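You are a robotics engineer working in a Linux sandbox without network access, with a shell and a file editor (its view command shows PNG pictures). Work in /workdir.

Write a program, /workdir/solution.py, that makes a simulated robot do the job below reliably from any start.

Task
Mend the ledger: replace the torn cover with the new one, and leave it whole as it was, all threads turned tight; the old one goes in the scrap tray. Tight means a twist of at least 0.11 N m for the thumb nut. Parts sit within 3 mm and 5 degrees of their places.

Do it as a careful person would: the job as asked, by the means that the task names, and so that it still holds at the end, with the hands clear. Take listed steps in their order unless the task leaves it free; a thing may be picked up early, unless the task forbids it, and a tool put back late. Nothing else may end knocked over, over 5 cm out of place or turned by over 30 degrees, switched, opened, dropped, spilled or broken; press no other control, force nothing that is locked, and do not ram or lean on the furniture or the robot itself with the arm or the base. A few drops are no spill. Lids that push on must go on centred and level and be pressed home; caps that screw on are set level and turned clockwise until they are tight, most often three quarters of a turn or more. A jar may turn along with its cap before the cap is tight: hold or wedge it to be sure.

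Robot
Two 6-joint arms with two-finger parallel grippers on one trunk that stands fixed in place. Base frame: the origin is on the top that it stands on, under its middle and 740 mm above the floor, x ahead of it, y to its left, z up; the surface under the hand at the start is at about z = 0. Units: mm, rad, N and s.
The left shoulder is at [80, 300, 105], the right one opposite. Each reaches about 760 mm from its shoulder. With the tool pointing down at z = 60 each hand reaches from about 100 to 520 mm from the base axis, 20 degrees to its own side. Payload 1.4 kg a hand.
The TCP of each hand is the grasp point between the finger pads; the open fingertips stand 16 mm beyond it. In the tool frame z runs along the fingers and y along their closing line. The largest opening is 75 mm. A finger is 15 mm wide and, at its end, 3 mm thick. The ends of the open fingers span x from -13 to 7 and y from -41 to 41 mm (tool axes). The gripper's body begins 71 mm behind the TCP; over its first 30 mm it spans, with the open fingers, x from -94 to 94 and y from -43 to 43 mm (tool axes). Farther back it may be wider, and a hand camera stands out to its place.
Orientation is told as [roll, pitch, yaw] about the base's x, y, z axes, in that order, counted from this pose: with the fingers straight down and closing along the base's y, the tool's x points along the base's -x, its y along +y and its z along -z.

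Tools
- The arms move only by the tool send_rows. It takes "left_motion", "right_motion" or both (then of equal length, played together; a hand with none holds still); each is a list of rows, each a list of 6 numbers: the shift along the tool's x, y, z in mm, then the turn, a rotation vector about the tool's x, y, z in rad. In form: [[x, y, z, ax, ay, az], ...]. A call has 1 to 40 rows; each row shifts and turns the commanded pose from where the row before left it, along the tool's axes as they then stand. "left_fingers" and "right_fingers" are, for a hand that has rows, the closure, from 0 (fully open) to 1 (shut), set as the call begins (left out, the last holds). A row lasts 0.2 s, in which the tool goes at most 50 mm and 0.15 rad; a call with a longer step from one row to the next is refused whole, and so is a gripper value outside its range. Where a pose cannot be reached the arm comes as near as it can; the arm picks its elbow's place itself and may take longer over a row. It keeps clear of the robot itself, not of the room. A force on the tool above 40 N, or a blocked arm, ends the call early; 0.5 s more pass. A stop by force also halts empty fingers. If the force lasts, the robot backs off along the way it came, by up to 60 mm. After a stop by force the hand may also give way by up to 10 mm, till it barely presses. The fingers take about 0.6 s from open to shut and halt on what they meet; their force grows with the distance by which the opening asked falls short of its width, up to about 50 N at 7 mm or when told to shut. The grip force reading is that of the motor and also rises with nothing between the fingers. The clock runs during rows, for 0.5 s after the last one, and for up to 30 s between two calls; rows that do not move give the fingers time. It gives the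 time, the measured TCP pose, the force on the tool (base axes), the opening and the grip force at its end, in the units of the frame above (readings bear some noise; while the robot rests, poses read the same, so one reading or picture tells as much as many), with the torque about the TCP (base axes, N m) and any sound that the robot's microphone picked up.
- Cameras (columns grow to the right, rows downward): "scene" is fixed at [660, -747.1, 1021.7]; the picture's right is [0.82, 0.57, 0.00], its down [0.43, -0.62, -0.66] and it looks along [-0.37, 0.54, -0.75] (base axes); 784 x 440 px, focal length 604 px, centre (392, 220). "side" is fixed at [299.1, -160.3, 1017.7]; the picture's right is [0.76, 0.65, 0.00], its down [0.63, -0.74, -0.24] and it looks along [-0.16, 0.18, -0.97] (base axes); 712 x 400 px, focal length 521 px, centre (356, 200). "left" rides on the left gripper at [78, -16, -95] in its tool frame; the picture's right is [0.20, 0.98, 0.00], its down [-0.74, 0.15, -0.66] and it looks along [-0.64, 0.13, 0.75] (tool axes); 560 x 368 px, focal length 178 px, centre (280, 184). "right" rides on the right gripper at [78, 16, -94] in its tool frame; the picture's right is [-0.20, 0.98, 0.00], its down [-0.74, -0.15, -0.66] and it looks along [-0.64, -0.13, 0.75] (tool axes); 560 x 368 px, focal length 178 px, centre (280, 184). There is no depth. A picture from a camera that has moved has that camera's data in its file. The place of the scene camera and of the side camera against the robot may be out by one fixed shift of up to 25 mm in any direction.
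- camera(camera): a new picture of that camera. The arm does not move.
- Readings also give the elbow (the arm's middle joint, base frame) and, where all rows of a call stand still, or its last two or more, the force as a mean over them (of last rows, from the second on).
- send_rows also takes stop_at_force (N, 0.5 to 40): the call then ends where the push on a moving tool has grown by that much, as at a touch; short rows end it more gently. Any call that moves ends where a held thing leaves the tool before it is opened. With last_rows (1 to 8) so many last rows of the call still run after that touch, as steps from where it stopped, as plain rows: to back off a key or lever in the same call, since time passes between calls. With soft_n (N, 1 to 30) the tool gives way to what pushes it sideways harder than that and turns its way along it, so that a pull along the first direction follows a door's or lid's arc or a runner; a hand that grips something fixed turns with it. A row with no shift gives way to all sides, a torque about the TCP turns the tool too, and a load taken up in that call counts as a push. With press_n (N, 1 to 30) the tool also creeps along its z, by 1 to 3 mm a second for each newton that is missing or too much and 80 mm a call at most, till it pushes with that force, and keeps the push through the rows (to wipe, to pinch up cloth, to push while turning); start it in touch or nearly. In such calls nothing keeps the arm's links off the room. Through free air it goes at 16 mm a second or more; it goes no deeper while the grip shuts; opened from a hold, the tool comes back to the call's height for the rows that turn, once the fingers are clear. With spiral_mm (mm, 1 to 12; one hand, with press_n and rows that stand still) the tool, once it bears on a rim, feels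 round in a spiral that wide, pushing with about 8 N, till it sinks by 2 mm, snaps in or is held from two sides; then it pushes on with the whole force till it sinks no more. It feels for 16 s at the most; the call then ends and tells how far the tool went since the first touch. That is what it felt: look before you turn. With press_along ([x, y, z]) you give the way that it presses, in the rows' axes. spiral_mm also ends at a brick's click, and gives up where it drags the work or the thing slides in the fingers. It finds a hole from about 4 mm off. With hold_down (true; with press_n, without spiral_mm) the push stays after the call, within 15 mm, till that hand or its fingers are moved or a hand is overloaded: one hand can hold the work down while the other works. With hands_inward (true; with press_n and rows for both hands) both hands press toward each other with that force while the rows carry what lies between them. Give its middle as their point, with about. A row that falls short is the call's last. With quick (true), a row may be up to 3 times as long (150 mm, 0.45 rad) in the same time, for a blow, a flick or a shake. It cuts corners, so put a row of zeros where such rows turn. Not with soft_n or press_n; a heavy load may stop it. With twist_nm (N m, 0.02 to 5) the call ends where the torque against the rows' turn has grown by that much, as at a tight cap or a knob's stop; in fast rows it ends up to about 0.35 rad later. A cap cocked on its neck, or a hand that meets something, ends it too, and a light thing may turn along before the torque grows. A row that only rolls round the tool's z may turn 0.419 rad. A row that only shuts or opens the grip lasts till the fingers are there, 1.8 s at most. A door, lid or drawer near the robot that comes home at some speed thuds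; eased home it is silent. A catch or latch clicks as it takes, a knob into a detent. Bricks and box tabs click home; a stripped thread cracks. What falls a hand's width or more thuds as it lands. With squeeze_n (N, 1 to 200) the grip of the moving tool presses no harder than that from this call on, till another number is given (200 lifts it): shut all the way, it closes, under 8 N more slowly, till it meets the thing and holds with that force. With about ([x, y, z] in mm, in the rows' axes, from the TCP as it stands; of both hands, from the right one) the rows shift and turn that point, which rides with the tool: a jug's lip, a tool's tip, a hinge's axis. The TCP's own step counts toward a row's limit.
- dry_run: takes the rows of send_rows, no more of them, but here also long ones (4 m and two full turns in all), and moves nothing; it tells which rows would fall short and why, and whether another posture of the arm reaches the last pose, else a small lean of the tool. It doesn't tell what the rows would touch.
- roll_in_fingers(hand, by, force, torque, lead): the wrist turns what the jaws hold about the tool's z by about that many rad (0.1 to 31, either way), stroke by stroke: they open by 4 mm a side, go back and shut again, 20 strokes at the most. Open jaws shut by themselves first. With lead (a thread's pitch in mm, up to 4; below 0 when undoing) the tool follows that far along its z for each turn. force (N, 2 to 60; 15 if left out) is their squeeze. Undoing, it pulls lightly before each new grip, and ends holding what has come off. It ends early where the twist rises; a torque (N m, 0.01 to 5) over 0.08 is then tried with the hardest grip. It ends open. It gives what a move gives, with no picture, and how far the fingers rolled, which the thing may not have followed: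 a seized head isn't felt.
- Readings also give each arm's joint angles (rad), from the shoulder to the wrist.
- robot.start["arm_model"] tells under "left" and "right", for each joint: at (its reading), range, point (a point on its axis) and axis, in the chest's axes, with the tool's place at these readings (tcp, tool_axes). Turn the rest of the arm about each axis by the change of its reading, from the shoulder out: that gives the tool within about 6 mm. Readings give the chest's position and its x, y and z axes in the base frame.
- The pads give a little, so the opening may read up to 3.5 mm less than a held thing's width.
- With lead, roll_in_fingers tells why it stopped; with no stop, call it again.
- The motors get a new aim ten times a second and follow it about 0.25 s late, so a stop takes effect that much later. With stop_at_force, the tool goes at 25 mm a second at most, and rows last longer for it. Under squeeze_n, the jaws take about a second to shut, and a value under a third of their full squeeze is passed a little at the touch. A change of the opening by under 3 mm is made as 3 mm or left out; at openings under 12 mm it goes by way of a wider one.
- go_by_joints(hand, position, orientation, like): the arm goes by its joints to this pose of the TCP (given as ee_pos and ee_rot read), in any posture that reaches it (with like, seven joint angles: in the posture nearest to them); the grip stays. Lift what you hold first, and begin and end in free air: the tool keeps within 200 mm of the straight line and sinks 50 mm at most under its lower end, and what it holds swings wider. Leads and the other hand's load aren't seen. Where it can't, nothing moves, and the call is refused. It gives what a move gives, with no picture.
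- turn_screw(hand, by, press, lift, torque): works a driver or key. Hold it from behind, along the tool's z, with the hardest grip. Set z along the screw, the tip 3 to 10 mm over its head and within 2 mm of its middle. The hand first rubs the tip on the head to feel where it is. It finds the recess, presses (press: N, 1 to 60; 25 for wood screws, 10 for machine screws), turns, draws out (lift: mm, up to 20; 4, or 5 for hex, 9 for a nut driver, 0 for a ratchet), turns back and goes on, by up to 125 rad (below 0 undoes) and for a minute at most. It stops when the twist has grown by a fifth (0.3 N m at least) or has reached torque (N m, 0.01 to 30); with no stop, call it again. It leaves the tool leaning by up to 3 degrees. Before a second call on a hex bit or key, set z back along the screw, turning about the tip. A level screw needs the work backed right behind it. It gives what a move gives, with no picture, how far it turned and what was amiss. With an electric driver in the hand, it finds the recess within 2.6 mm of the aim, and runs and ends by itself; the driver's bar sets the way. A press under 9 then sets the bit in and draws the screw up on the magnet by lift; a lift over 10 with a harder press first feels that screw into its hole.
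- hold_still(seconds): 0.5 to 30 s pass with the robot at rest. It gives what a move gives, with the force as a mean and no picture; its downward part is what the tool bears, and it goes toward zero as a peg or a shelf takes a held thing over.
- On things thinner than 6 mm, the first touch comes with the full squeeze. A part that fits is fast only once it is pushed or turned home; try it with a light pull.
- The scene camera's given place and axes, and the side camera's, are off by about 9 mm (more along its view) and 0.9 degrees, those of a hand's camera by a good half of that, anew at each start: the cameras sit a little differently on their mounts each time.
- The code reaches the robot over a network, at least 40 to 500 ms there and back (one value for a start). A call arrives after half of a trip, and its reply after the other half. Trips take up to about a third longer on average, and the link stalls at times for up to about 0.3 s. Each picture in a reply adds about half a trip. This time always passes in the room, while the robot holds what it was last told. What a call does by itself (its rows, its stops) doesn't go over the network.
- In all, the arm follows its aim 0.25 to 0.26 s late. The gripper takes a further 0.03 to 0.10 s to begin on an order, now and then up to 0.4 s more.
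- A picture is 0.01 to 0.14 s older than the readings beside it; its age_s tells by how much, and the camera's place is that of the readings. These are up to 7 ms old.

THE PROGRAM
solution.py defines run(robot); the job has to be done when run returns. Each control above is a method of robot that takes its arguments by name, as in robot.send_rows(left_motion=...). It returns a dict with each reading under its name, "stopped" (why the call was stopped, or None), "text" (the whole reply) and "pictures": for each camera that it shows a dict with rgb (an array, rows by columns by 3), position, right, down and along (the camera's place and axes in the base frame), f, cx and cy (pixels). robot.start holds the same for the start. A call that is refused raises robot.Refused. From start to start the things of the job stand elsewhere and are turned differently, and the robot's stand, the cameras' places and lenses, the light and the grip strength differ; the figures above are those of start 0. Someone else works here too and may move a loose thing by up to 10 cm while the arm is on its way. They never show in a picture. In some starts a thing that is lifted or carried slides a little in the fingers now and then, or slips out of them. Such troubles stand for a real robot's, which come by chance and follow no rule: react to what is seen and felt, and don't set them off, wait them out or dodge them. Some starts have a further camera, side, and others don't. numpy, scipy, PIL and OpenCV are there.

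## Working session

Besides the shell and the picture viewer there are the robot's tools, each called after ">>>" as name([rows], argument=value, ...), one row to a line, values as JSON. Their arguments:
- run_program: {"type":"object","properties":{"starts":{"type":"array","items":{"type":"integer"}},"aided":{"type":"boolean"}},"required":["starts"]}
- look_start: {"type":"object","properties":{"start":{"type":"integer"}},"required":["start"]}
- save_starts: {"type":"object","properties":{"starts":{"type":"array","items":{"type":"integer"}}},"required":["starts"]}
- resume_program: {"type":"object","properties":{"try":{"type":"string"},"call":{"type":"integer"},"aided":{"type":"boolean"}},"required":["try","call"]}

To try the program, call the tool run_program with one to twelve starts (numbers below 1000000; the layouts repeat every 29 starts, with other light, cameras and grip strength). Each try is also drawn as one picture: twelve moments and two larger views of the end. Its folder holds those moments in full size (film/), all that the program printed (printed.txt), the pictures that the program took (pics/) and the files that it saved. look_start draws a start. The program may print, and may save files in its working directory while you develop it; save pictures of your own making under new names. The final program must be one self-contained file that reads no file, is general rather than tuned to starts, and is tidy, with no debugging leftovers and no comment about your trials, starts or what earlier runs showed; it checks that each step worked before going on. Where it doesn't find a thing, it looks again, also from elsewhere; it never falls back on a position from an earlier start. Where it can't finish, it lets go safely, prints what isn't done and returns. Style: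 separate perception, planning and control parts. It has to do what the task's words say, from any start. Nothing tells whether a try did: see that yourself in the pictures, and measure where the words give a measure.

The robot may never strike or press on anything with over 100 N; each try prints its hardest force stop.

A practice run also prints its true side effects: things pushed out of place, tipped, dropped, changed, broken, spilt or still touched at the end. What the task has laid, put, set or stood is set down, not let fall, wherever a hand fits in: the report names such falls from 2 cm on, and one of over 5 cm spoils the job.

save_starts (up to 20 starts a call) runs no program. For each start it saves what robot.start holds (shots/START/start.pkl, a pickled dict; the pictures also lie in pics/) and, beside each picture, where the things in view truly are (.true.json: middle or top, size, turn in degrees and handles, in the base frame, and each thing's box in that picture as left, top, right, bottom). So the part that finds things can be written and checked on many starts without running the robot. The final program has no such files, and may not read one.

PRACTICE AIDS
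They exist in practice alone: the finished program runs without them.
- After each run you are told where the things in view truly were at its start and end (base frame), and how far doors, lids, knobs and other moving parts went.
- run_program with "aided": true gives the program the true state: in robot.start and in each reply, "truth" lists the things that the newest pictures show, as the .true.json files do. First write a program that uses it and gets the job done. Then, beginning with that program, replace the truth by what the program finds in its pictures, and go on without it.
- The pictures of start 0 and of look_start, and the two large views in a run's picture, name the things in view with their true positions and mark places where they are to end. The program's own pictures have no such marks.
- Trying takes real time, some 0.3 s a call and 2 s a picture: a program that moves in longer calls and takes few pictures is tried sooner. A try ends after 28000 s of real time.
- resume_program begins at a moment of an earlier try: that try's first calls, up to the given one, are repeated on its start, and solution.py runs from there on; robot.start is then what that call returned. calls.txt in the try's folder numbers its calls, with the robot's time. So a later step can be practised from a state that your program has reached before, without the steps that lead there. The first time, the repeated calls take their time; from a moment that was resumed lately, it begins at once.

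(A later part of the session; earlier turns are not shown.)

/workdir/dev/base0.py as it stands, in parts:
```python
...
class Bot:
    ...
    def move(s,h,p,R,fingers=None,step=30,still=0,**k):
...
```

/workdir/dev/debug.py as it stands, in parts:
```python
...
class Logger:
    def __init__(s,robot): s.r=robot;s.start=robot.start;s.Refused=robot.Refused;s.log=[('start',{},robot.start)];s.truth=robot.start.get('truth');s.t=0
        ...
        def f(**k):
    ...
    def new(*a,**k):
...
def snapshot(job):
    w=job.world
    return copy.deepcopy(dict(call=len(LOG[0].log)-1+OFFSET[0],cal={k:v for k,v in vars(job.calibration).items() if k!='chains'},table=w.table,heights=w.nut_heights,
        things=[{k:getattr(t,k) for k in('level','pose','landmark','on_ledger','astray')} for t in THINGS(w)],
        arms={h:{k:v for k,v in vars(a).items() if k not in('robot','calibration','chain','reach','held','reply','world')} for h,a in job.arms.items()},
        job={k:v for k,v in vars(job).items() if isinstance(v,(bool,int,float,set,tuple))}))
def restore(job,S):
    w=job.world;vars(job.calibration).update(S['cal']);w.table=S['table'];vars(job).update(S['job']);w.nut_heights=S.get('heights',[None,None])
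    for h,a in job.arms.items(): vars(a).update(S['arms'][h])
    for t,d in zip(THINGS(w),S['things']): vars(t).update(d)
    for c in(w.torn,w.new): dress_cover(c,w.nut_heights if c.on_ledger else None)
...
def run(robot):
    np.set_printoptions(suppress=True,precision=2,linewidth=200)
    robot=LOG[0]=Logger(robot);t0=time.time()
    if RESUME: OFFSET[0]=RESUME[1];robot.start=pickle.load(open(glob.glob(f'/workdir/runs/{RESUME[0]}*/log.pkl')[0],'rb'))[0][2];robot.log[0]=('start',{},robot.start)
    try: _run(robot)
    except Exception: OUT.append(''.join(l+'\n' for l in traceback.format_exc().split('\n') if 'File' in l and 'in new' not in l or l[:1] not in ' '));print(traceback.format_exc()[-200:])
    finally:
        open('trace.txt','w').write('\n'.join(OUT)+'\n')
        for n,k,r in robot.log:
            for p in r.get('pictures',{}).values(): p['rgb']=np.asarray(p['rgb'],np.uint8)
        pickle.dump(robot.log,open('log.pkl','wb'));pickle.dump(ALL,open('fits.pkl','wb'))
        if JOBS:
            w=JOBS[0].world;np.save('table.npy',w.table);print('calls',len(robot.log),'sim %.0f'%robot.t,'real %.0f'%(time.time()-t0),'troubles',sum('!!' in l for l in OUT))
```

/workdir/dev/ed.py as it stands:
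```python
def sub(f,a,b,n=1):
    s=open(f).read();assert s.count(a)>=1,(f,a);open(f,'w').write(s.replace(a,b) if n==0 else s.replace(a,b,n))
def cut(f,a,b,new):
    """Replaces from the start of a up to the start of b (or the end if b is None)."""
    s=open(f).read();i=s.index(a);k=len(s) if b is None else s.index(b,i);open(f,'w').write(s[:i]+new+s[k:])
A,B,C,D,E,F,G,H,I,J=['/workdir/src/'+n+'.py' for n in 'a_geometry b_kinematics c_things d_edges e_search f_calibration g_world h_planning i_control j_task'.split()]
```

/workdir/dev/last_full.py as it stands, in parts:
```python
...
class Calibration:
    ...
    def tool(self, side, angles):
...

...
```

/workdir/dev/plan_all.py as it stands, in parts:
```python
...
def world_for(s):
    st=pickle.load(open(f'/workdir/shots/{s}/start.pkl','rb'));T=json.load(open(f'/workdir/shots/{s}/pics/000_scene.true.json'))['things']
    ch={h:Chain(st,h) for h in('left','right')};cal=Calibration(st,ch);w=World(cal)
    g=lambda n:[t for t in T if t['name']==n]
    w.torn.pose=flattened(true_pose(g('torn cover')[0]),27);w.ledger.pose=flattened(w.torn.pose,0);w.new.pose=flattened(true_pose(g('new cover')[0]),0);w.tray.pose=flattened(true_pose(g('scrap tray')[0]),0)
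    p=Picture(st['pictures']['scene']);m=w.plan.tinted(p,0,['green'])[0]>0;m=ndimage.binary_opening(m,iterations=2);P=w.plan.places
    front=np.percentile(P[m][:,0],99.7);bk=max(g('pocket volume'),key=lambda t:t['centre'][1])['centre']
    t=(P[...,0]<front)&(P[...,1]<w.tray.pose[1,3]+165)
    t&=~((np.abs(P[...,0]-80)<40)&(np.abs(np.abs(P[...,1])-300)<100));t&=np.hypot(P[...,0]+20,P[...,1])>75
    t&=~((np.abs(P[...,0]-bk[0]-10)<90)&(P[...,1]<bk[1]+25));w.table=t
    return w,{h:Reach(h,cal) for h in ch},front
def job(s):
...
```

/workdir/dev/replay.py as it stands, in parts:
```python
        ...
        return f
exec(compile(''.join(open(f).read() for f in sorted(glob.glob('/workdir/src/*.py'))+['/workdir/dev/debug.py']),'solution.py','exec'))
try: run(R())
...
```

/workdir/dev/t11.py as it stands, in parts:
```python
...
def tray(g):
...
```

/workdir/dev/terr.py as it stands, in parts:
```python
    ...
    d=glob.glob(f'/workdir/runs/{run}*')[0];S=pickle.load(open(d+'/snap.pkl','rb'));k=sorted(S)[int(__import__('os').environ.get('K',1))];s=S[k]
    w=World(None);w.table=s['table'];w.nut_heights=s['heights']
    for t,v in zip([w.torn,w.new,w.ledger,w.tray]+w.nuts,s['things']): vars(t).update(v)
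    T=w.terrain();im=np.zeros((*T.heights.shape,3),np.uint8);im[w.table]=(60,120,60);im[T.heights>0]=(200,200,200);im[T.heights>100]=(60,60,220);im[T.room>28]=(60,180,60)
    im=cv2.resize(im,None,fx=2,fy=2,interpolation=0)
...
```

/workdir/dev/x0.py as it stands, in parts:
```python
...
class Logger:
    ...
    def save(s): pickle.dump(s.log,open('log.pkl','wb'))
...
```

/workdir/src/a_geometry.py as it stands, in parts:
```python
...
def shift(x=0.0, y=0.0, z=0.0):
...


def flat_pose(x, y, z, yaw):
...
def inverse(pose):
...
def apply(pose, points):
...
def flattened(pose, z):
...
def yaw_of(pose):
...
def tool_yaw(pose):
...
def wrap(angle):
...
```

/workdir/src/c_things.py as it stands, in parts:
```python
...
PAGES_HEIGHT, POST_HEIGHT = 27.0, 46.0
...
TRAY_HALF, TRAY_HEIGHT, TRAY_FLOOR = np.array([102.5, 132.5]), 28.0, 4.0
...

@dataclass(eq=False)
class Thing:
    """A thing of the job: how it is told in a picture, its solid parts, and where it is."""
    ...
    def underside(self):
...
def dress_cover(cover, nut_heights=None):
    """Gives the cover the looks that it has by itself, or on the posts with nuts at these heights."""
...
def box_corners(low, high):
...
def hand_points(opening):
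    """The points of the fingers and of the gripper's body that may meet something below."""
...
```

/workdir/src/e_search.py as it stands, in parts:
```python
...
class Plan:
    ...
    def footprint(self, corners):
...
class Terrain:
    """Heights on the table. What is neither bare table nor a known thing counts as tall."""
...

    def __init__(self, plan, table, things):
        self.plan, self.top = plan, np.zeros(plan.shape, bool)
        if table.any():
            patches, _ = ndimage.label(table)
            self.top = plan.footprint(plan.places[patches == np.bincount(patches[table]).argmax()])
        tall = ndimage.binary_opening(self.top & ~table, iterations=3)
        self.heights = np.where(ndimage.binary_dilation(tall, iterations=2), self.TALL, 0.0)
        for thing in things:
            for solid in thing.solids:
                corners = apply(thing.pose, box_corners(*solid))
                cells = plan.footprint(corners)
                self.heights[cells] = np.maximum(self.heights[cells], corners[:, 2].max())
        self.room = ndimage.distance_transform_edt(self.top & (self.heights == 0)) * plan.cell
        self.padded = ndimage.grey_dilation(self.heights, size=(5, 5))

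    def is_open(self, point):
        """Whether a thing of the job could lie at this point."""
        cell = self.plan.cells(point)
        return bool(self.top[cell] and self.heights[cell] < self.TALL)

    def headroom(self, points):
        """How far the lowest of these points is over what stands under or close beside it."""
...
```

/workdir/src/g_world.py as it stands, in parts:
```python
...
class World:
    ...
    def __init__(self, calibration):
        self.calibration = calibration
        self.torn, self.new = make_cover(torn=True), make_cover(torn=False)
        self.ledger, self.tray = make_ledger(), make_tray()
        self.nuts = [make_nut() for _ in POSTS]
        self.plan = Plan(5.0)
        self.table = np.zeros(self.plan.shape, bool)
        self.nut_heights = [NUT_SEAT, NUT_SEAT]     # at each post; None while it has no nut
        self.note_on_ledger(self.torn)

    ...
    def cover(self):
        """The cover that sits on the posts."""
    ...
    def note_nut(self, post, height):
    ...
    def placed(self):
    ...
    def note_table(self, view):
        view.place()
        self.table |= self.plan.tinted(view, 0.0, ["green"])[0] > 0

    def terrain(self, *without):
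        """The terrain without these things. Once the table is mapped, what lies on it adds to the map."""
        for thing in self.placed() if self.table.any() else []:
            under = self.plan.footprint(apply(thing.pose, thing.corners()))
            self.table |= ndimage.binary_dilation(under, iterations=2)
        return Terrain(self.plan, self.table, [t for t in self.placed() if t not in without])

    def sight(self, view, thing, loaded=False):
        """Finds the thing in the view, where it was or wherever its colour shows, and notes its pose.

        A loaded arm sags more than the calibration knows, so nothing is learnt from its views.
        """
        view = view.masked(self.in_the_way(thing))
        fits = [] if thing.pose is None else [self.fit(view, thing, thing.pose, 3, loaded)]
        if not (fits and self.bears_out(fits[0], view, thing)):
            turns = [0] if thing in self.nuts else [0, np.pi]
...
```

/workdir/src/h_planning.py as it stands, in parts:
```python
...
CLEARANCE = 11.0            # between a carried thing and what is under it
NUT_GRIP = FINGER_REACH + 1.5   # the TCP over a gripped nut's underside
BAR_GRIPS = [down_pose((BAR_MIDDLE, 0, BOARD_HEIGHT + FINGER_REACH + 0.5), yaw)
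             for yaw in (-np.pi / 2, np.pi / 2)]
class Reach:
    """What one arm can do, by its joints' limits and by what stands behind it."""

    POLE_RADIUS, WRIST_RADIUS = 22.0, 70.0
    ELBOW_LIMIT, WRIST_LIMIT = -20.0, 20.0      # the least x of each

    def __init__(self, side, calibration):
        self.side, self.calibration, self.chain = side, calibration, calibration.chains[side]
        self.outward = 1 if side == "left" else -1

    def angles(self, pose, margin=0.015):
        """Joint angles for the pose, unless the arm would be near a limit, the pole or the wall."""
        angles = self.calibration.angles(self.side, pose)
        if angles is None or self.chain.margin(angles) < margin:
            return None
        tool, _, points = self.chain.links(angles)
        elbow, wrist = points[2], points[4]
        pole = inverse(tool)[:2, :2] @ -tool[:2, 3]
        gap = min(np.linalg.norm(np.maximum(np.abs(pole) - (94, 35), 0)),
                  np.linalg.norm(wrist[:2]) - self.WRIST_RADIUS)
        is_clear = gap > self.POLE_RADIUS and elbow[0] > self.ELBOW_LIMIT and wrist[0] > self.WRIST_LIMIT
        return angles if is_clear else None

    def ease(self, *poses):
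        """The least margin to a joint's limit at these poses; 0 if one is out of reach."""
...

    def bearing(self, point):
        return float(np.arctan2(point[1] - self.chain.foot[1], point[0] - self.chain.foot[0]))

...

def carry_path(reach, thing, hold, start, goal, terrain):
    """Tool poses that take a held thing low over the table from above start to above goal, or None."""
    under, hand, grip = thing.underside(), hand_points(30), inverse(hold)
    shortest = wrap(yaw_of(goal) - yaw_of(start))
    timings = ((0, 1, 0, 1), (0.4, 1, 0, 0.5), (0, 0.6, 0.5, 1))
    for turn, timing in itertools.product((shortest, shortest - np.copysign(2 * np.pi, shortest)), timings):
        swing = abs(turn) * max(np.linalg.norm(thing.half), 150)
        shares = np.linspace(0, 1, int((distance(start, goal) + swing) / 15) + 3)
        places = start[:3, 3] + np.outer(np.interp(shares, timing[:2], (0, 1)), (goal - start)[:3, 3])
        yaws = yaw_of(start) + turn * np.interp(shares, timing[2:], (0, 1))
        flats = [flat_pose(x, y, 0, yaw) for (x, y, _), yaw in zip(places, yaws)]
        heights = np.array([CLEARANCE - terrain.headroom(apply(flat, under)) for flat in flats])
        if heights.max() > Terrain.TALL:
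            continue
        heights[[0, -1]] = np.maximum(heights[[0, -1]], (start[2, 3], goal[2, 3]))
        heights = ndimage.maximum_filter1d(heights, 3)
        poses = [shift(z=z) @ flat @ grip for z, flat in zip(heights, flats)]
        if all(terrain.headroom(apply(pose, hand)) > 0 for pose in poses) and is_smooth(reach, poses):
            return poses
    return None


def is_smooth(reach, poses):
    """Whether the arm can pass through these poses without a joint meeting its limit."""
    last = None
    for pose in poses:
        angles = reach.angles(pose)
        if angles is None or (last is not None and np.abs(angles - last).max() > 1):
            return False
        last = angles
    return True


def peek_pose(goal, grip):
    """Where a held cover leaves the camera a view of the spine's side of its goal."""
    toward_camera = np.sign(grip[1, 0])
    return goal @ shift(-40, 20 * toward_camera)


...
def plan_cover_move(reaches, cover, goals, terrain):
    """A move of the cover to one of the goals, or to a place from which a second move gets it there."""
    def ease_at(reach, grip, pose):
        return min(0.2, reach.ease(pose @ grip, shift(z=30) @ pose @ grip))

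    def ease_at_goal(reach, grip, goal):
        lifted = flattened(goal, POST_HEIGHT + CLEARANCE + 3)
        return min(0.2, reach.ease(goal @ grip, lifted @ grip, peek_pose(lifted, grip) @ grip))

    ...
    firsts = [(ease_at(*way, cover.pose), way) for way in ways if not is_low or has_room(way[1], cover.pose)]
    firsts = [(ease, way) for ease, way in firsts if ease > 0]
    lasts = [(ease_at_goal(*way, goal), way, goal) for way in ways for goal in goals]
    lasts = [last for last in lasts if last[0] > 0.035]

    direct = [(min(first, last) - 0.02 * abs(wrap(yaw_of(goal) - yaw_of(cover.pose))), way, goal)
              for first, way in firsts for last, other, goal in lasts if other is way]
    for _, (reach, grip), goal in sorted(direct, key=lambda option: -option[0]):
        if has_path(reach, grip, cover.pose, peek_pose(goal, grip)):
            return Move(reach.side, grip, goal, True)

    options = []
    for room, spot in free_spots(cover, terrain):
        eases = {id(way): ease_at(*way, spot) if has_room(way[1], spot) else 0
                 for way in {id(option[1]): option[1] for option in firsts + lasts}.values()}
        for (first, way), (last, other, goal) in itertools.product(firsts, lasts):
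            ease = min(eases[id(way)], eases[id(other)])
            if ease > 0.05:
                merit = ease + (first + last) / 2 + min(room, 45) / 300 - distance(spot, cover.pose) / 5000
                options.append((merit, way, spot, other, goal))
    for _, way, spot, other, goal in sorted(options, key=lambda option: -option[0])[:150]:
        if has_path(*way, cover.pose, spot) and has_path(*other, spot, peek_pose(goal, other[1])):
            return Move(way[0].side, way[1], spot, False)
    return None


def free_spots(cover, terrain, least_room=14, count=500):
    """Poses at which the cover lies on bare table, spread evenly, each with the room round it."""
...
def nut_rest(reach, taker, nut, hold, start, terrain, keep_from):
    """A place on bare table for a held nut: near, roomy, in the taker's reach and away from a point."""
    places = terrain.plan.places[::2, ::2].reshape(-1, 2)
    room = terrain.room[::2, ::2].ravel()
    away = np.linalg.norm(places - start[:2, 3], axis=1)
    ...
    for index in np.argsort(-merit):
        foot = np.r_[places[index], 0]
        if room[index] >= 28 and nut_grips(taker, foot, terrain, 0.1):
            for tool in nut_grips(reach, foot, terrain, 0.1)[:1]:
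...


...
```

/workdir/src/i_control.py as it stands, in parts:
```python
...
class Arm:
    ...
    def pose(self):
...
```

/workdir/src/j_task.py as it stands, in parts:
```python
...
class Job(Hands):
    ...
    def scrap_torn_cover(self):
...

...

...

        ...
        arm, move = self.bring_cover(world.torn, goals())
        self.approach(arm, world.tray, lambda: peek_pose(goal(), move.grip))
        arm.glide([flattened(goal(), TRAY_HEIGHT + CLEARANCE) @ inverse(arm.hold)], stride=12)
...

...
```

```bash
cd /workdir/dev; cat > dbg.py <<'EOF'
from plan_all import *
def why(reach,pose):
    a=reach.calibration.angles(reach.side,pose)
    if a is None: return 'noik'
    m=np.minimum(a-reach.chain.limits[:,0],reach.chain.limits[:,1]-a)
    if m.min()<.015: return 'j%d %.2f'%(m.argmin(),m.min())
    return 'ok%.2f'%m.min() if reach.angles(pose) is not None else 'pole'
for s in map(int,sys.argv[1:]):
    w,R,front=world_for(s);w.note_nut(0,None);w.note_nut(1,None);r=R['left'];print(s,w.tray.pose[:2,3],w.torn.pose[:2,3],np.degrees(yaw_of(w.torn.pose)))
    T=w.terrain(w.torn)
    for gi,grip in enumerate(BAR_GRIPS):
        print(' grip',gi,why(r,w.torn.pose@grip),why(r,shift(z=30)@w.torn.pose@grip))
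        for t in(0,np.pi):
            goal=w.tray.pose@flat_pose(0,0,TRAY_FLOOR,t)@shift(x=-4);lifted=flattened(goal,POST_HEIGHT+CLEARANCE+3)
            print('   goal',t>0,why(r,goal@grip),why(r,lifted@grip),why(r,peek_pose(lifted,grip)@grip),carry_path(r,w.torn,inverse(grip),w.torn.pose,peek_pose(goal,grip),T) is not None)
EOF
python dbg.py 3 4 6 9 10
```

```text
3 [255. 245.] [284. -14.] 85.0
 grip 0 ok0.45 ok0.34
   goal False ok0.64 ok0.40 ok0.39 False
   goal True j5 -0.41 j5 -0.41 j5 -0.64 False
 grip 1 j5 -0.26 j5 -0.26
   goal False j5 -1.02 j5 -1.02 j5 -0.91 False
   goal True ok0.64 ok0.41 ok0.40 False
4 [255. 245.] [303.  22.] 96.00000000000001
 grip 0 ok0.48 ok0.37
   goal False ok0.64 ok0.40 ok0.39 False
   goal True j5 -0.41 j5 -0.41 j5 -0.64 False
 grip 1 j5 -0.14 j5 -0.14
   goal False j5 -1.01 j5 -1.01 j5 -0.91 False
   goal True ok0.64 ok0.40 ok0.40 False
6 [305. 295.] [224.  65.] 99.0
 grip 0 ok0.54 ok0.42
   goal False ok0.62 ok0.40 ok0.40 False
   goal True j5 -0.75 j5 -0.75 j5 -0.95 False
 grip 1 ok0.08 ok0.08
   goal False j5 -0.79 j5 -0.79 j5 -0.99 False
   goal True ok0.62 ok0.40 ok0.40 False
9 [255. 245.] [298. -12.] 75.0
 grip 0 ok0.41 ok0.30
   goal False ok0.64 ok0.40 ok0.39 False
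   goal True j5 -0.41 j5 -0.41 j5 -0.64 False
 grip 1 j5 -0.51 j5 -0.51
   goal False j5 -1.02 j5 -1.02 j5 -0.91 False
   goal True ok0.64 ok0.40 ok0.40 False
10 [255. 345.] [190.  75.] 86.0
 grip 0 ok0.54 ok0.41
   goal False ok0.64 ok0.40 ok0.39 False
   goal True j5 -0.95 j5 -0.95 j5 -0.97 False
 grip 1 j5 -0.12 j5 -0.12
   goal False j5 -0.45 j5 -0.45 j5 -0.69 False
   goal True ok0.64 ok0.40 ok0.39 False
```

```bash
cd /workdir/dev; cat > dbg2.py <<'EOF'
import plan_all
from plan_all import *
def why(reach,pose):
    a=reach.calibration.angles(reach.side,pose)
    if a is None: return 'noik'
    m=np.minimum(a-reach.chain.limits[:,0],reach.chain.limits[:,1]-a)
    if m.min()<.015: return 'j%d%.2f'%(m.argmin(),m.min())
    return '.' if reach.angles(pose) is not None else 'P'
cp=carry_path
def spy(reach, thing, hold, start, goal, terrain):
    r=cp(reach, thing, hold, start, goal, terrain)
    if r is None and goal[2,3]>60:
        under, hand, grip = thing.underside(), hand_points(30), inverse(hold)
        sh=np.linspace(0,1,12);turn=wrap(yaw_of(goal)-yaw_of(start));print(start[:3,3],goal[:3,3],np.degrees([yaw_of(start),yaw_of(goal)]))
        fl=[flat_pose(*(start[:2,3]+(goal-start)[:2,3]*k),0,yaw_of(start)+turn*k) for k in sh]
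        h=np.array([CLEARANCE - terrain.headroom(apply(f, under)) for f in fl]);print(h);h[-1]=max(h[-1],goal[2,3])
        ps=[shift(z=z)@f@grip for z,f in zip(h,fl)];print([round(terrain.headroom(apply(p,hand))) for p in ps],[why(reach,p) for p in ps])
    return r
plan_all.carry_path=spy
for s in map(int,sys.argv[1:]): print(job(s))
EOF
python dbg2.py 1 2 7 16 17 20 25
```

```text
[ 80. 120.   0.] [156.51  48.38  62.  ] [-26.36 176.39]
[11. 11. 11. 11. 11. 50. 50. 50. 57. 57. 57. 57.]
[12, -22, -22, -22, -22, 12, 12, 12, 12, 13, 12, 18] ['.', '.', '.', '.', '.', '.', '.', '.', '.', '.', '.', '.']
 1 f480 l4.0 (80,120 r61) l4.0 (310,90 r55) L | R(290,-300 r40) R | NO CARRY ok views [5, 5]
[250. 250.   0.] [207.04 184.88  62.  ] [  13.87 -152.69]
[11. 11. 11. 11. 50. 50. 57. 57. 57. 57. 57. 57.]
[12, 12, 2, -26, 12, 12, 12, 12, 12, 12, 12, 18] ['.', '.', '.', '.', '.', '.', '.', '.', '.', '.', '.', '.']
 2 f510 l4.0 (250,250 r45) l4.0 (450,200 r60) L | R(260,-120 r47) L | NO CARRY ok views [5, 5]
[180. 130.   0.] [262.52  85.18  62.  ] [   2.57 -161.24]
[11. 11. 11. 11. 11. 50. 50. 50. 57. 57. 57. 57.]
[12, -22, -22, 2, 2, 12, 12, 12, 12, 12, 13, 18] ['.', '.', '.', '.', '.', '.', '.', '.', '.', '.', '.', '.']
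 7 f495 l4.0 (180,130 r60) l4.0 (310,160 r35) L | R(170,-105 r14) L | NO CARRY ok views [5, 5]
[160. 120.   0.] [149.86  27.84  62.  ] [ -3.63 173.7 ]
[11. 11. 11. 11. 11. 50. 50. 50. 57. 57. 57. 57.]
[12, 12, 12, 12, 12, 12, 12, 12, 12, 12, 12, 18] ['.', '.', '.', '.', '.', 'j5-0.32', 'j5-0.68', 'j5-1.04', 'j5-0.77', 'j5-0.43', 'j5-0.10', '.']
16 f505 l4.0 (160,120 r65) l4.0 (230,140 r55) L | R | NO CARRY ok views [5, 5]
[120.  90.   0.] [138.03  25.09  62.  ] [-74.05 171.25]
[11. 11. 11. 11. 11. 50. 57. 57. 57. 57. 57. 57.]
[12, 12, -22, -22, -26, 6, 12, 12, 12, 13, 12, 18] ['.', '.', '.', '.', '.', '.', '.', '.', '.', '.', '.', '.']
17 f515 l4.0 (120,90 r52) l4.0 (390,30 r65) L | R | NO CARRY ok views [5, 5]
[200. 140.   0.] [207.8   74.07  62.  ] [ -48.82 -171.41]
[11. 11. 11. 11. 11. 11. 57. 57. 57. 57. 57. 57.]
[12, -22, -22, 2, -26, -26, 12, 12, 12, 12, 12, 18] ['.', '.', '.', '.', '.', '.', '.', '.', '.', '.', '.', '.']
20 f500 l4.0 (200,140 r55) l4.0 (350,140 r50) L | R | NO CARRY ok views [5, 5]
[ 90. 110.   0.] [180.33  41.37  62.  ] [ -23.8  -179.69]
[11. 11. 11. 11. 11. 50. 50. 50. 50. 57. 57. 57.]
[12, -22, -22, -22, 2, 12, 12, 12, 6, 12, 12, 18] ['.', '.', '.', '.', '.', '.', '.', '.', '.', '.', '.', '.']
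25 f480 l4.0 (90,110 r71) l4.0 (420,40 r55) L | R(275,-300 r55) R | NO CARRY ok views [5, 5]
```

```bash
cd /workdir; cat > dev/z5.py <<'EOF'
import sys;sys.path.insert(0,'dev')
from ed import *
cut(E,'    def __init__(self, plan, table, things):','    def is_open','''    def __init__(self, plan, green, lain, things):
        """green: the cells seen as bare table; lain: those on which a thing of the job has lain."""
        self.plan, self.top = plan, np.zeros(plan.shape, bool)
        table = green | ndimage.binary_dilation(lain)
        if green.any():
            patches, _ = ndimage.label(table)
            self.top = plan.footprint(plan.places[patches == np.bincount(patches[table]).argmax()])
        tall = ndimage.binary_opening(self.top & ~table, iterations=3)
        self.heights = np.zeros(plan.shape)
        for thing in things:
            for solid in thing.solids:
                corners = apply(thing.pose, box_corners(*solid))
                cells = plan.footprint(corners)
                self.heights[cells] = np.maximum(self.heights[cells], corners[:, 2].max())
        self.padded = ndimage.grey_dilation(self.heights, size=(5, 5))
        self.padded[ndimage.binary_dilation(tall, iterations=4) & ~lain] = self.TALL
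        self.heights[ndimage.binary_dilation(tall, iterations=2) & ~lain] = self.TALL
        self.room = ndimage.distance_transform_edt(self.top & (self.heights == 0)) * plan.cell

''')
cut(G,'    def terrain(self','    def sight(self','''    def terrain(self, *without):
        """The terrain without these things. Once the table is mapped, what lies on it adds to the map."""
        for thing in self.placed() if self.green.any() else []:
            if not thing.astray:
                self.lain |= ndimage.binary_dilation(self.plan.footprint(apply(thing.pose, thing.corners())))
        return Terrain(self.plan, self.green, self.lain, [t for t in self.placed() if t not in without])

''')
sub(G,'self.table = np.zeros(self.plan.shape, bool)','self.green, self.lain = np.zeros((2, *self.plan.shape), bool)')
sub(G,'self.table |= self.plan','self.green |= self.plan')
sub(H,'''        heights[[0, -1]] = np.maximum(heights[[0, -1]], (start[2, 3], goal[2, 3]))
        heights = ndimage.maximum_filter1d(heights, 3)
        poses = [shift(z=z) @ flat @ grip for z, flat in zip(heights, flats)]
        if all(terrain.headroom(apply(pose, hand)) > 0 for pose in poses) and is_smooth(reach, poses):
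            return poses''','''        heights = np.maximum(heights, [2 - terrain.headroom(apply(flat @ grip, hand)) for flat in flats])
        heights[[0, -1]] = np.maximum(heights[[0, -1]], (start[2, 3], goal[2, 3]))
        heights = ndimage.maximum_filter1d(heights, 3)
        poses = [shift(z=z) @ flat @ grip for z, flat in zip(heights, flats)]
        if heights.max() < CARRY_LIMIT and is_smooth(reach, poses):
            return poses''')
sub(H,'if heights.max() > Terrain.TALL:','if heights.max() > CARRY_LIMIT:')
sub(H,'NUT_GRIP = FINGER','CARRY_LIMIT = 80.0          # nothing is carried higher\nNUT_GRIP = FINGER')
sub(H,'''    toward_camera = np.sign(grip[1, 0])
    return goal @ shift(-40, 20 * toward_camera)''','''    toward_camera = np.sign(grip[1, 0])
    return goal @ shift(-40, 10 * toward_camera)''')
sub('dev/debug.py',"table=w.table,","table=w.green,lain=w.lain,")
sub('dev/debug.py',"w.table=S['table'];","w.green=S['table'];w.lain=S.get('lain',w.lain);")
sub('dev/debug.py',"np.save('table.npy',w.table)","np.save('table.npy',w.green)")
sub('dev/plan_all.py',"w.table=t","w.green=t")
sub('dev/terr.py',"w.table=s['table']","w.green=s['table'];w.lain=s.get('lain',w.lain)");sub('dev/terr.py',"im[w.table]","im[w.green]")
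EOF
python dev/z5.py; cd dev; time OMP_NUM_THREADS=1 python plan_all.py
```

```text
 0 f485 l4.0 (160,130 r60) l4.0 (90,130 r60) L | R(305,-165 r34) L | ok ok views [5, 5]
 1 f480 l4.0 (120,130 r57) l4.0 (310,90 r55) L | R(290,-300 r40) R | ok ok views [5, 5]
 2 f510 l4.0 (200,250 r45) l4.0 (450,200 r60) L | R(260,-120 r47) L | ok ok views [5, 5]
 3 f455 l4.0 (120,80 r59) l4.0 (380,100 r40) L | R | ok ok views [5, 5]
 4 f445 l4.0 (120,80 r65) l4.0 (50,130 r65) L | R(260,-180 r25) L | ok ok views [5, 5]
 5 f520 l4.0 (110,80 r65) l4.0 (360,40 r55) L | R | ok ok views [5, 5]
 6 f520 l4.0 (40,130 r60) l4.0 (390,130 r60) L | R(260,-135 r30) L | ok ok views [5, 5]
 7 f495 l4.0 (180,130 r60) l4.0 (310,160 r35) L | R(170,-105 r14) L | ok ok views [5, 5]
 8 f520 l4.0 (120,130 r55) l4.0 (380,70 r60) L | R(290,-255 r55) R | ok ok views [5, 5]
 9 f440 l4.0 (140,80 r62) l4.0 (380,100 r45) L | R(305,-285 r50) R | ok ok views [5, 5]
10 f470 l4.0 (20,150 r60) l4.0 (370,170 r63) NO MOVE torn cover
11 f510 l4.0 (50,130 r64) l4.0 (390,130 r65) L | R(305,-180 r59) L | ok ok views [5, 5]
12 f495 l4.0 (320,140 r55) l4.0 (390,100 r63) L | R(290,-270 r40) R | ok ok views [5, 5]
13 f455 l4.0 (100,80 r61) l4.0 (360,90 r55) L | R(290,-300 r45) R | ok ok views [5, 5]
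14 f510 l4.0 (20,150 r60) l4.0 (380,130 r60) NO MOVE torn cover
15 f475 l4.0 (160,130 r60) l4.0 (280,160 r35) L | R(275,-195 r27) L | ok ok views [5, 5]
16 f505 l4.0 (120,100 r63) l4.0 (230,140 r55) L | R | ok ok views [5, 5]
17 f515 l4.0 (100,100 r66) l4.0 (390,30 r65) L | R | ok ok views [5, 5]
18 f460 l3.8 (40,140 r59) l4.0 (400,180 r60) NO MOVE torn cover
19 f510 l4.0 (180,130 r62) l4.0 (420,160 r30) L | R(260,-195 r25) L | ok ok views [5, 5]
20 f500 l4.0 (200,140 r55) l4.0 (350,140 r50) L | R | ok ok views [5, 5]
21 f520 l4.0 (240,250 r35) l4.0 (470,220 r50) L | R(230,-105 r47) L | ok ok views [5, 5]
22 f480 l4.0 (90,100 r57) l4.0 (420,90 r60) L | R | ok ok views [5, 5]
23 f475 l4.0 (50,130 r65) l4.0 (360,80 r61) L | R(305,-285 r45) R | ok ok views [5, 5]
24 f505 l4.0 (100,100 r63) l4.0 (420,30 r65) L | R | ok ok views [5, 5]
25 f480 l4.0 (110,110 r58) l4.0 (420,40 r55) L | R(290,-300 r55) R | ok ok views [5, 5]
26 f520 l4.0 (220,130 r62) l4.0 (330,150 r45) L | NO MOVE new cover
27 f515 l4.0 (130,20 r58) l4.0 (330,20 r61) L | NO MOVE new cover
28 f490 l4.0 (80,120 r60) l4.0 (430,120 r60) L | R(290,-225 r50) R | ok ok views [5, 5]
real	0m48.197s
user	1m32.740s
sys	0m0.321s
```

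```bash
cd /workdir; cat > dev/z5.py <<'EOF'
import sys;sys.path.insert(0,'dev')
from ed import *
sub(H,"ELBOW_LIMIT, WRIST_LIMIT = -20.0, 20.0      # the least x of each","ELBOW_LIMIT, HAND_LIMIT = -20.0, 65.0       # the least x of each")
sub(H,"elbow[0] > self.ELBOW_LIMIT and wrist[0] > self.WRIST_LIMIT","elbow[0] > self.ELBOW_LIMIT and tool[0, 3] > self.HAND_LIMIT")
cut(H,'def peek_pose(','@dataclass\nclass Move','''def peek_pose(cover, goal, grip, terrain):
    """Where a held cover leaves the camera a view of the spine's side of its goal."""
    toward_camera = np.sign(grip[1, 0])
    poses = [goal @ shift(-40, along * toward_camera) for along in (12, 0, -12, 25, -25, 45, -45)]
    under = cover.underside()
    return next((pose for pose in poses if terrain.headroom(apply(pose, under)) > -CARRY_LIMIT), goal)


''')
sub(H,"peek_pose(lifted, grip) @ grip))","peek(lifted, grip) @ grip))")
sub(H,"peek_pose(goal, grip)):","peek(goal, grip)):")
sub(H,"peek_pose(goal, other[1])","peek(goal, other[1])")
sub(H,'''    def ease_at(reach, grip, pose):''','''    def peek(goal, grip):
        return peek_pose(cover, goal, grip, terrain)

    def ease_at(reach, grip, pose):''')
sub(H,"> -CARRY_LIMIT), goal)","> goal[2, 3] - CARRY_LIMIT), goal)")
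sub(J,"peek_pose(goal(), move.grip)","peek_pose(arm.held, goal(), move.grip, world.terrain())",0)
sub(H,"room[index] >= 28 and","room[index] >= 28 and foot[0] > reach.HAND_LIMIT + 25 and")
EOF
python dev/z5.py; cd dev; time OMP_NUM_THREADS=1 python plan_all.py
```

```text
 0 f485 l4.0 (160,130 r60) l4.0 (200,160 r32) L | R(305,-165 r34) L | ok ok views [5, 5]
 1 f480 l4.0 (120,130 r57) l4.0 (310,90 r55) L | R(290,-300 r40) R | ok ok views [5, 5]
 2 f510 l4.0 (200,250 r45) l4.0 (450,200 r60) L | R(260,-120 r47) L | ok ok views [5, 5]
 3 f455 l4.0 (120,80 r59) l4.0 (380,100 r40) L | R | ok ok views [5, 5]
 4 f445 l4.0 (120,80 r65) l4.0 (130,10 r57) L | R(260,-180 r25) L | ok ok views [5, 5]
 5 f520 l4.0 (110,80 r65) l4.0 (360,40 r55) L | R | ok ok views [5, 5]
 6 f520 l4.0 (390,120 r60) l4.0 (460,90 r60) L | R(260,-135 r30) L | ok ok views [5, 5]
 7 f495 l4.0 (180,130 r60) l4.0 (310,160 r35) L | R(170,-105 r14) L | ok ok views [5, 5]
 8 f520 l4.0 (120,130 r55) l4.0 (380,70 r60) L | R(290,-255 r55) R | ok ok views [5, 5]
 9 f440 l4.0 (140,80 r62) l4.0 (380,100 r45) L | R(305,-285 r50) R | ok ok views [5, 5]
10 f470 l4.0 (210,200 r45) l4.0 (370,170 r63) NO MOVE torn cover
11 f510 l4.0 (130,150 r45) l4.0 (390,130 r65) L | R(305,-180 r59) L | ok ok views [5, 5]
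12 f495 l4.0 (320,140 r55) l4.0 (390,100 r63) L | R(290,-270 r40) R | ok ok views [5, 5]
13 f455 l4.0 (100,80 r61) l4.0 (360,90 r55) L | R(290,-300 r45) R | ok ok views [5, 5]
14 f510 l4.0 (380,130 r60) l4.0 (450,140 r55) NO MOVE torn cover
15 f475 l4.0 (160,130 r60) l4.0 (280,160 r35) L | R(275,-195 r27) L | ok ok views [5, 5]
16 f505 l4.0 (120,100 r63) l4.0 (230,140 r55) L | R | ok ok views [5, 5]
17 f515 l4.0 (100,100 r66) l4.0 (390,30 r65) L | R | ok ok views [5, 5]
18 f460 l3.8 (260,210 r35) l4.0 (400,180 r60) NO MOVE torn cover
19 f510 l4.0 (180,130 r62) l4.0 (420,160 r30) L | R(260,-195 r25) L | ok ok views [5, 5]
20 f500 l4.0 (200,140 r55) l4.0 (350,140 r50) L | R | ok ok views [5, 5]
21 f520 l4.0 (240,250 r35) l4.0 (470,220 r50) L | R(230,-105 r47) L | ok ok views [5, 5]
22 f480 l4.0 (140,100 r45) l4.0 (420,90 r60) L | R | ok ok views [5, 5]
23 f475 l4.0 (250,100 r40) l4.0 (360,80 r61) L | R(305,-285 r45) R | ok ok views [5, 5]
24 f505 l4.0 (100,100 r63) l4.0 (420,30 r65) L | R | ok ok views [5, 5]
25 f480 l4.0 (110,110 r58) l4.0 (420,40 r55) L | R(290,-300 r55) R | ok ok views [5, 5]
26 f520 l4.0 (220,130 r62) l4.0 (330,150 r45) L | NO MOVE new cover
27 f515 l4.0 (130,20 r58) l4.0 (330,20 r61) L | R(335,-345 r60) R | ok ok views [5, 5]
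28 f490 l4.0 (100,80 r40) l4.0 (430,120 r60) L | R(290,-225 r50) R | ok ok views [5, 5]
real	0m47.449s
user	1m32.666s
sys	0m0.303s
```

```bash
cd /workdir/dev; cat > dbg.py <<'EOF'
from plan_all import *
def why(reach,pose):
    a=reach.calibration.angles(reach.side,pose)
    if a is None: return 'noik'
    m=np.minimum(a-reach.chain.limits[:,0],reach.chain.limits[:,1]-a)
    if m.min()<.015: return 'j%d%.2f'%(m.argmin(),m.min())
    return 'ok%.2f'%m.min() if reach.angles(pose) is not None else 'pole'
def line(reach,thing,grip,start,goal,T):
    under,hand=thing.underside(),hand_points(30);turn=wrap(yaw_of(goal)-yaw_of(start))
    fl=[flat_pose(*(start[:2,3]+(goal-start)[:2,3]*k),0,yaw_of(start)+turn*k) for k in np.linspace(0,1,12)]
    h=np.array([CLEARANCE - T.headroom(apply(f, under)) for f in fl]);return h,[why(reach,shift(z=min(z,60))@f@grip) for z,f in zip(h,fl)]
for s in map(int,sys.argv[1:]):
    w,R,front=world_for(s);w.note_nut(0,None);w.note_nut(1,None);print(s,w.tray.pose[:2,3],w.torn.pose[:2,3],np.degrees(yaw_of(w.torn.pose)),w.new.pose[:2,3],np.degrees(yaw_of(w.new.pose)))
    T=w.terrain(w.torn);r=R['left']
    for gi,grip in enumerate(BAR_GRIPS):
        print(' grip',gi,why(r,w.torn.pose@grip),why(r,shift(z=30)@w.torn.pose@grip))
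        for t in(0,np.pi):
            goal=w.tray.pose@flat_pose(0,0,TRAY_FLOOR,t)@shift(x=-4);lifted=flattened(goal,POST_HEIGHT+CLEARANCE+3);pk=peek_pose(w.torn,lifted,grip,T)
            print('   goal',t>0,why(r,goal@grip),why(r,lifted@grip),why(r,pk@grip),pk[:2,3],*(line(r,w.torn,grip,w.torn.pose,pk,T) if 'ok' in why(r,goal@grip) else ()))
    w.torn.pose=None;dress_cover(w.torn);T=w.terrain(w.new);goal=flattened(w.ledger.pose,27);lifted=flattened(goal,60)
    for h,r in R.items():
        for gi,grip in enumerate(BAR_GRIPS):
            pk=peek_pose(w.new,lifted,grip,T)
            print(' new',h,gi,why(r,w.new.pose@grip),round(T.headroom(apply(w.new.pose@grip,hand_points(45)))),'goal',why(r,goal@grip),why(r,lifted@grip),why(r,pk@grip),pk[:2,3])
    print(len(free_spots(w.new,T)))
EOF
python dbg.py 10 18 26
```

```text
10 [255. 345.] [190.  75.] 86.0 [ 244. -195.] 97.0
 grip 0 ok0.54 ok0.41
   goal False ok0.64 ok0.40 ok0.40 [255. 301.] [ 57. 129. 129. 129. 129. 129. 129. 129. 129. 129. 129.  39.] ['ok0.41', 'ok0.39', 'ok0.39', 'ok0.38', 'ok0.38', 'ok0.38', 'ok0.38', 'ok0.38', 'ok0.39', 'ok0.39', 'ok0.40', 'ok0.49']
   goal True j5-0.95 j5-0.95 j5-0.96 [267. 389.]
 grip 1 j5-0.12 j5-0.12
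   goal False j5-0.45 j5-0.45 j5-0.67 [267. 301.]
   goal True ok0.64 ok0.40 ok0.39 [243. 389.] [ 57. 129. 129. 129. 129. 129. 129. 129. 129. 129. 129.  39.] ['j5-0.12', 'j5-0.65', 'j5-0.99', 'j5-0.52', 'j5-0.11', 'ok0.24', 'ok0.40', 'ok0.40', 'ok0.40', 'ok0.40', 'ok0.40', 'ok0.48']
 new left 0 ok0.26 3 goal ok0.54 ok0.40 ok0.40 [199.18  34.26]
 new left 1 ok0.31 3 goal j5-0.12 j5-0.12 j5-0.06 [199.18  34.26]
 new right 0 ok0.65 3 goal ok0.15 j3-0.01 ok0.16 [199.18  34.26]
 new right 1 j5-0.30 3 goal ok0.24 ok0.10 ok0.23 [199.18  34.26]
500
18 [255. 345.] [223.  96.] 71.0 [ 224. -163.] 86.0
 grip 0 ok0.54 ok0.42
   goal False ok0.64 ok0.40 ok0.40 [255. 301.] [ 57.  57.  57. 129. 129. 129. 129. 129. 129. 129.  57.  39.] ['ok0.42', 'ok0.42', 'ok0.42', 'ok0.40', 'ok0.40', 'ok0.40', 'ok0.40', 'ok0.40', 'ok0.40', 'ok0.40', 'ok0.41', 'ok0.49']
   goal True j5-0.95 j5-0.95 j5-0.96 [267. 389.]
 grip 1 j5-0.70 j5-0.70
   goal False j5-0.45 j5-0.45 j5-0.68 [267. 301.]
   goal True ok0.64 ok0.40 ok0.39 [243. 389.] [ 57.  57. 129. 129.  57.  57.  57. 129. 129. 129.  39.  39.] ['j5-0.70', 'j5-1.02', 'j5-0.60', 'j5-0.23', 'ok0.10', 'ok0.41', 'ok0.42', 'ok0.40', 'ok0.40', 'ok0.40', 'ok0.49', 'ok0.48']
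 new left 0 ok0.36 4 goal ok0.54 ok0.40 ok0.40 [209.98  58.18]
 new left 1 ok0.11 4 goal j5-0.70 j5-0.70 j5-0.55 [221.32  54.27]
 new right 0 ok0.64 4 goal j3-0.07 noik ok0.07 [209.98  58.18]
 new right 1 ok0.02 4 goal j3-0.00 noik ok0.10 [221.32  54.27]
500
26 [305. 295.] [328.  13.] 109.0 [ 268. -268.] 177.0
 grip 0 ok0.47 ok0.36
   goal False ok0.62 ok0.40 ok0.40 [293. 251.] [57. 57. 57. 57. 57. 57. 57. 57. 57. 39. 39. 39.] ['ok0.36', 'ok0.38', 'ok0.39', 'ok0.40', 'ok0.40', 'ok0.41', 'ok0.41', 'ok0.41', 'ok0.42', 'ok0.49', 'ok0.49', 'ok0.49']
   goal True j5-0.75 j5-0.75 j5-0.94 [317. 339.]
 grip 1 ok0.11 ok0.11
   goal False j5-0.79 j5-0.79 j5-0.99 [317. 251.]
   goal True ok0.62 ok0.40 ok0.40 [293. 339.] [57. 57. 57. 57. 57. 57. 57. 39. 39. 39. 39. 39.] ['ok0.11', 'ok0.37', 'ok0.42', 'ok0.42', 'ok0.42', 'ok0.42', 'ok0.42', 'ok0.49', 'ok0.49', 'ok0.49', 'ok0.49', 'ok0.49']
 new left 0 noik 3 goal ok0.47 ok0.35 ok0.31 [329.68 -28.73]
 new left 1 noik 3 goal ok0.11 ok0.11 ok0.12 [352.37 -20.91]
 new right 0 ok0.53 3 goal ok0.09 j3-0.12 ok0.11 [329.68 -28.73]
 new right 1 pole 3 goal j5-0.35 j5-0.35 j5-0.45 [352.37 -20.91]
500
```

```bash
cd /workdir; cat > dev/z5.py <<'EOF'
import sys;sys.path.insert(0,'dev')
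from ed import *
cut(H,'def carry_path(','def is_smooth(','''def carry_path(reach, thing, hold, start, goal, terrain):
    """Tool poses that take a held thing low over the table from above start to above goal, or None."""
    under, hand, grip = thing.underside(), hand_points(30), inverse(hold)
    turn = reach.turn_between(start @ grip, goal @ grip)
    for flats in [] if turn is None else level_ways(start, goal, turn):
        heights = np.array([CLEARANCE - terrain.headroom(apply(flat, under)) for flat in flats])
        if heights.max() > CARRY_LIMIT:
            continue
        heights = np.maximum(heights, [2 - terrain.headroom(apply(flat @ grip, hand)) for flat in flats])
        heights[[0, -1]] = np.maximum(heights[[0, -1]], (start[2, 3], goal[2, 3]))
        heights = ndimage.maximum_filter1d(heights, 3)
        poses = [shift(z=z) @ flat @ grip for z, flat in zip(heights, flats)]
        if is_smooth(reach, poses):
            return poses
    return None


def level_ways(start, goal, turn):
    """Rows of poses from start to goal, short ones first: each by one point, turning all along or there."""
    first, last = start[:2, 3], goal[:2, 3]
    sidesteps = ((0, 0), (45, 0), (90, 0), (-45, 0), (0, 60), (0, -60))
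    points = [point + step for point in ((first + last) / 2, first, last) for step in sidesteps]
    legs = [np.linalg.norm([point - first, last - point], axis=1) + 1 for point in points]
    for point, (before, after) in sorted(zip(points, legs), key=lambda way: round(way[1].sum())):
        for shares in ([before / (before + after)] * 2, [0, 1])[:2 if abs(turn) > 0.1 else 1]:
            keys = np.c_[[first, point, point, last], yaw_of(start) + turn * np.r_[0, shares, 1]]
            marks = np.r_[0, np.linalg.norm(np.diff(keys, axis=0) * (1, 1, 150), axis=1).cumsum()]
            steps = np.linspace(0, marks[-1], int(marks[-1] / 12) + 3)
            rows = np.array([np.interp(steps, marks, column) for column in keys.T]).T
            yield [flat_pose(x, y, 0, yaw) for x, y, yaw in rows]


''')
sub(H,'''    def bearing(self''','''    def turn_between(self, first, last):
        """How far the hand turns, within its wrist's range, from one pose to the other; or None."""
        ends = [self.calibration.angles(self.side, pose) for pose in (first, last)]
        if any(angles is None for angles in ends):
            return None
        turn = (ends[1] - ends[0])[[0, 5]] @ np.sign(self.chain.axes[[0, 5], 2])
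        return turn + wrap(tool_yaw(last) - tool_yaw(first) - turn)

    def bearing(self''')
EOF
python dev/z5.py; cd dev; time OMP_NUM_THREADS=1 python plan_all.py
```

```text
 0 f485 l4.0 (160,130 r60) l4.0 (200,160 r32) L | R(275,-180 r41) L | ok ok views [5, 5]
 1 f480 l4.0 (120,130 r57) l4.0 (310,90 r55) L | R | ok ok views [5, 5]
 2 f510 l4.0 (200,250 r45) l4.0 (450,200 r60) L | R(260,-120 r47) L | ok ok views [5, 5]
 3 f455 l4.0 (120,80 r59) l4.0 (380,100 r40) L | R | ok ok views [5, 5]
 4 f445 l4.0 (120,80 r65) l4.0 (130,10 r57) L | R(260,-180 r25) L | ok ok views [5, 5]
 5 f520 l4.0 (110,80 r65) l4.0 (360,40 r55) L | R | ok ok views [5, 5]
 6 f520 l4.0 (390,120 r60) l4.0 (460,90 r60) L | R(260,-135 r30) L | ok ok views [5, 5]
 7 f495 l4.0 (180,130 r60) l4.0 (310,160 r35) L | R(170,-105 r14) L | ok ok views [5, 5]
 8 f520 l4.0 (120,130 r55) l4.0 (380,70 r60) L | R | ok ok views [5, 5]
 9 f440 l4.0 (140,80 r62) l4.0 (380,100 r45) L | R | ok ok views [5, 5]
10 f470 l4.0 (210,200 r45) l4.0 (370,170 r63) L | L | ok ok views [5, 5]
11 f510 l4.0 (130,150 r45) l4.0 (390,130 r65) L | R(305,-180 r59) L | ok ok views [5, 5]
12 f495 l4.0 (320,140 r55) l4.0 (390,100 r63) L | R | ok ok views [5, 5]
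13 f455 l4.0 (100,80 r61) l4.0 (360,90 r55) L | R | ok ok views [5, 5]
14 f510 l4.0 (380,130 r60) l4.0 (450,140 r55) L | R | ok ok views [5, 5]
15 f475 l4.0 (160,130 r60) l4.0 (280,160 r35) L | R(275,-195 r27) L | ok ok views [5, 5]
16 f505 l4.0 (120,100 r63) l4.0 (230,140 r55) L | R | ok ok views [5, 5]
17 f515 l4.0 (100,100 r66) l4.0 (390,30 r65) L | R | ok ok views [5, 5]
18 f460 l3.8 (260,210 r35) l4.0 (400,180 r60) L | L | ok ok views [5, 5]
19 f510 l4.0 (180,130 r62) l4.0 (420,160 r30) L | R(260,-195 r25) L | ok ok views [5, 5]
20 f500 l4.0 (200,140 r55) l4.0 (350,140 r50) L | R | ok ok views [5, 5]
21 f520 l4.0 (240,250 r35) l4.0 (470,220 r50) L | R(230,-105 r47) L | ok ok views [5, 5]
22 f480 l4.0 (140,100 r45) l4.0 (420,90 r60) L | R | ok ok views [5, 5]
23 f475 l4.0 (250,100 r40) l4.0 (360,80 r61) L | R | ok ok views [5, 5]
24 f505 l4.0 (100,100 r63) l4.0 (420,30 r65) L | R | ok ok views [5, 5]
25 f480 l4.0 (110,110 r58) l4.0 (420,40 r55) L | R | ok ok views [5, 5]
26 f520 l4.0 (220,130 r62) l4.0 (330,150 r45) L | NO MOVE new cover
27 f515 l4.0 (130,20 r58) l4.0 (330,20 r61) L | R | ok ok views [5, 5]
28 f490 l4.0 (100,80 r40) l4.0 (430,120 r60) L | R | ok ok views [5, 5]
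real	0m30.105s
user	0m57.776s
sys	0m0.296s
```

```bash
cd /workdir/dev; cat > dbg3.py <<'EOF'
from plan_all import *
s=int(sys.argv[1]);w,R,front=world_for(s);w.note_nut(0,None);w.note_nut(1,None);w.terrain()
w.torn.pose=None;dress_cover(w.torn);T=w.terrain(w.new)
S=free_spots(w.new,T,count=100000);print(len(S))
n=0
for room,sp in S:
    e=[[R[h].ease(sp@g,shift(z=30)@sp@g) for g in BAR_GRIPS] for h in R]
    if max(e[0])>0.0 and e[1][0]>0:
        n+=1
        if n<25: print(sp[:2,3],round(np.degrees(yaw_of(sp))),round(room),np.round(e,2).tolist(),[round(T.headroom(apply(sp@g,hand_points(45)))) for g in BAR_GRIPS])
print(n)
im=np.zeros((*T.heights.shape,3),np.uint8);im[w.green]=(60,120,60);im[T.heights>0]=(200,200,200);im[T.heights>100]=(60,60,220);cv2.imwrite('../view/m.png',cv2.resize(im,None,fx=3,fy=3,interpolation=0)[::-1,::-1])
EOF
python dbg3.py 26
```

```text
3520
[ 350. -195.] 96 20 [[0.0, 0.03], [0.44, 0.0]] [4, 4]
[ 275. -195.] 108 14 [[0.13, 0.18], [0.52, 0.0]] [-24, -24]
[ 350. -180.] 108 20 [[0.0, 0.09], [0.44, 0.0]] [-24, -24]
[ 260. -210.] 96 21 [[0.0, 0.17], [0.52, 0.0]] [4, 4]
[ 260. -210.] 84 15 [[0.0, 0.03], [0.52, 0.0]] [4, 4]
[ 275. -225.] 96 35 [[0.0, 0.06], [0.52, 0.0]] [4, 4]
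[ 335. -195.] 108 32 [[0.0, 0.04], [0.47, 0.0]] [3, 3]
[ 275. -195.] 96 15 [[0.04, 0.21], [0.51, 0.0]] [-24, -24]
[ 260. -225.] 108 14 [[0.0, 0.03], [0.53, 0.0]] [3, 3]
[ 275. -210.] 108 27 [[0.04, 0.1], [0.52, 0.0]] [3, 3]
[ 290. -210.] 96 30 [[0.0, 0.11], [0.51, 0.0]] [4, 4]
[ 305. -195.] 96 15 [[0.0, 0.16], [0.49, 0.0]] [-24, -24]
[ 320. -210.] 96 34 [[0.0, 0.03], [0.48, 0.0]] [4, 4]
[ 260. -225.] 96 20 [[0.0, 0.09], [0.53, 0.0]] [4, 4]
[ 305. -210.] 108 36 [[0.0, 0.03], [0.5, 0.0]] [3, 3]
[ 320. -180.] 108 14 [[0.06, 0.16], [0.48, 0.0]] [-24, -24]
[ 290. -195.] 96 15 [[0.0, 0.19], [0.5, 0.0]] [-24, -24]
[ 260. -225.] 84 15 [[0.0, 0.04], [0.52, 0.0]] [4, 4]
[ 290. -210.] 108 32 [[0.0, 0.07], [0.51, 0.0]] [3, 3]
[ 335. -195.] 96 20 [[0.0, 0.08], [0.46, 0.0]] [4, 4]
[ 305. -210.] 96 30 [[0.0, 0.08], [0.5, 0.0]] [4, 4]
[ 260. -210.] 108 18 [[0.09, 0.13], [0.53, 0.0]] [3, 3]
[ 275. -210.] 96 29 [[0.0, 0.14], [0.52, 0.0]] [4, 4]
[ 320. -195.] 108 27 [[0.0, 0.09], [0.49, 0.0]] [-24, -24]
29
```

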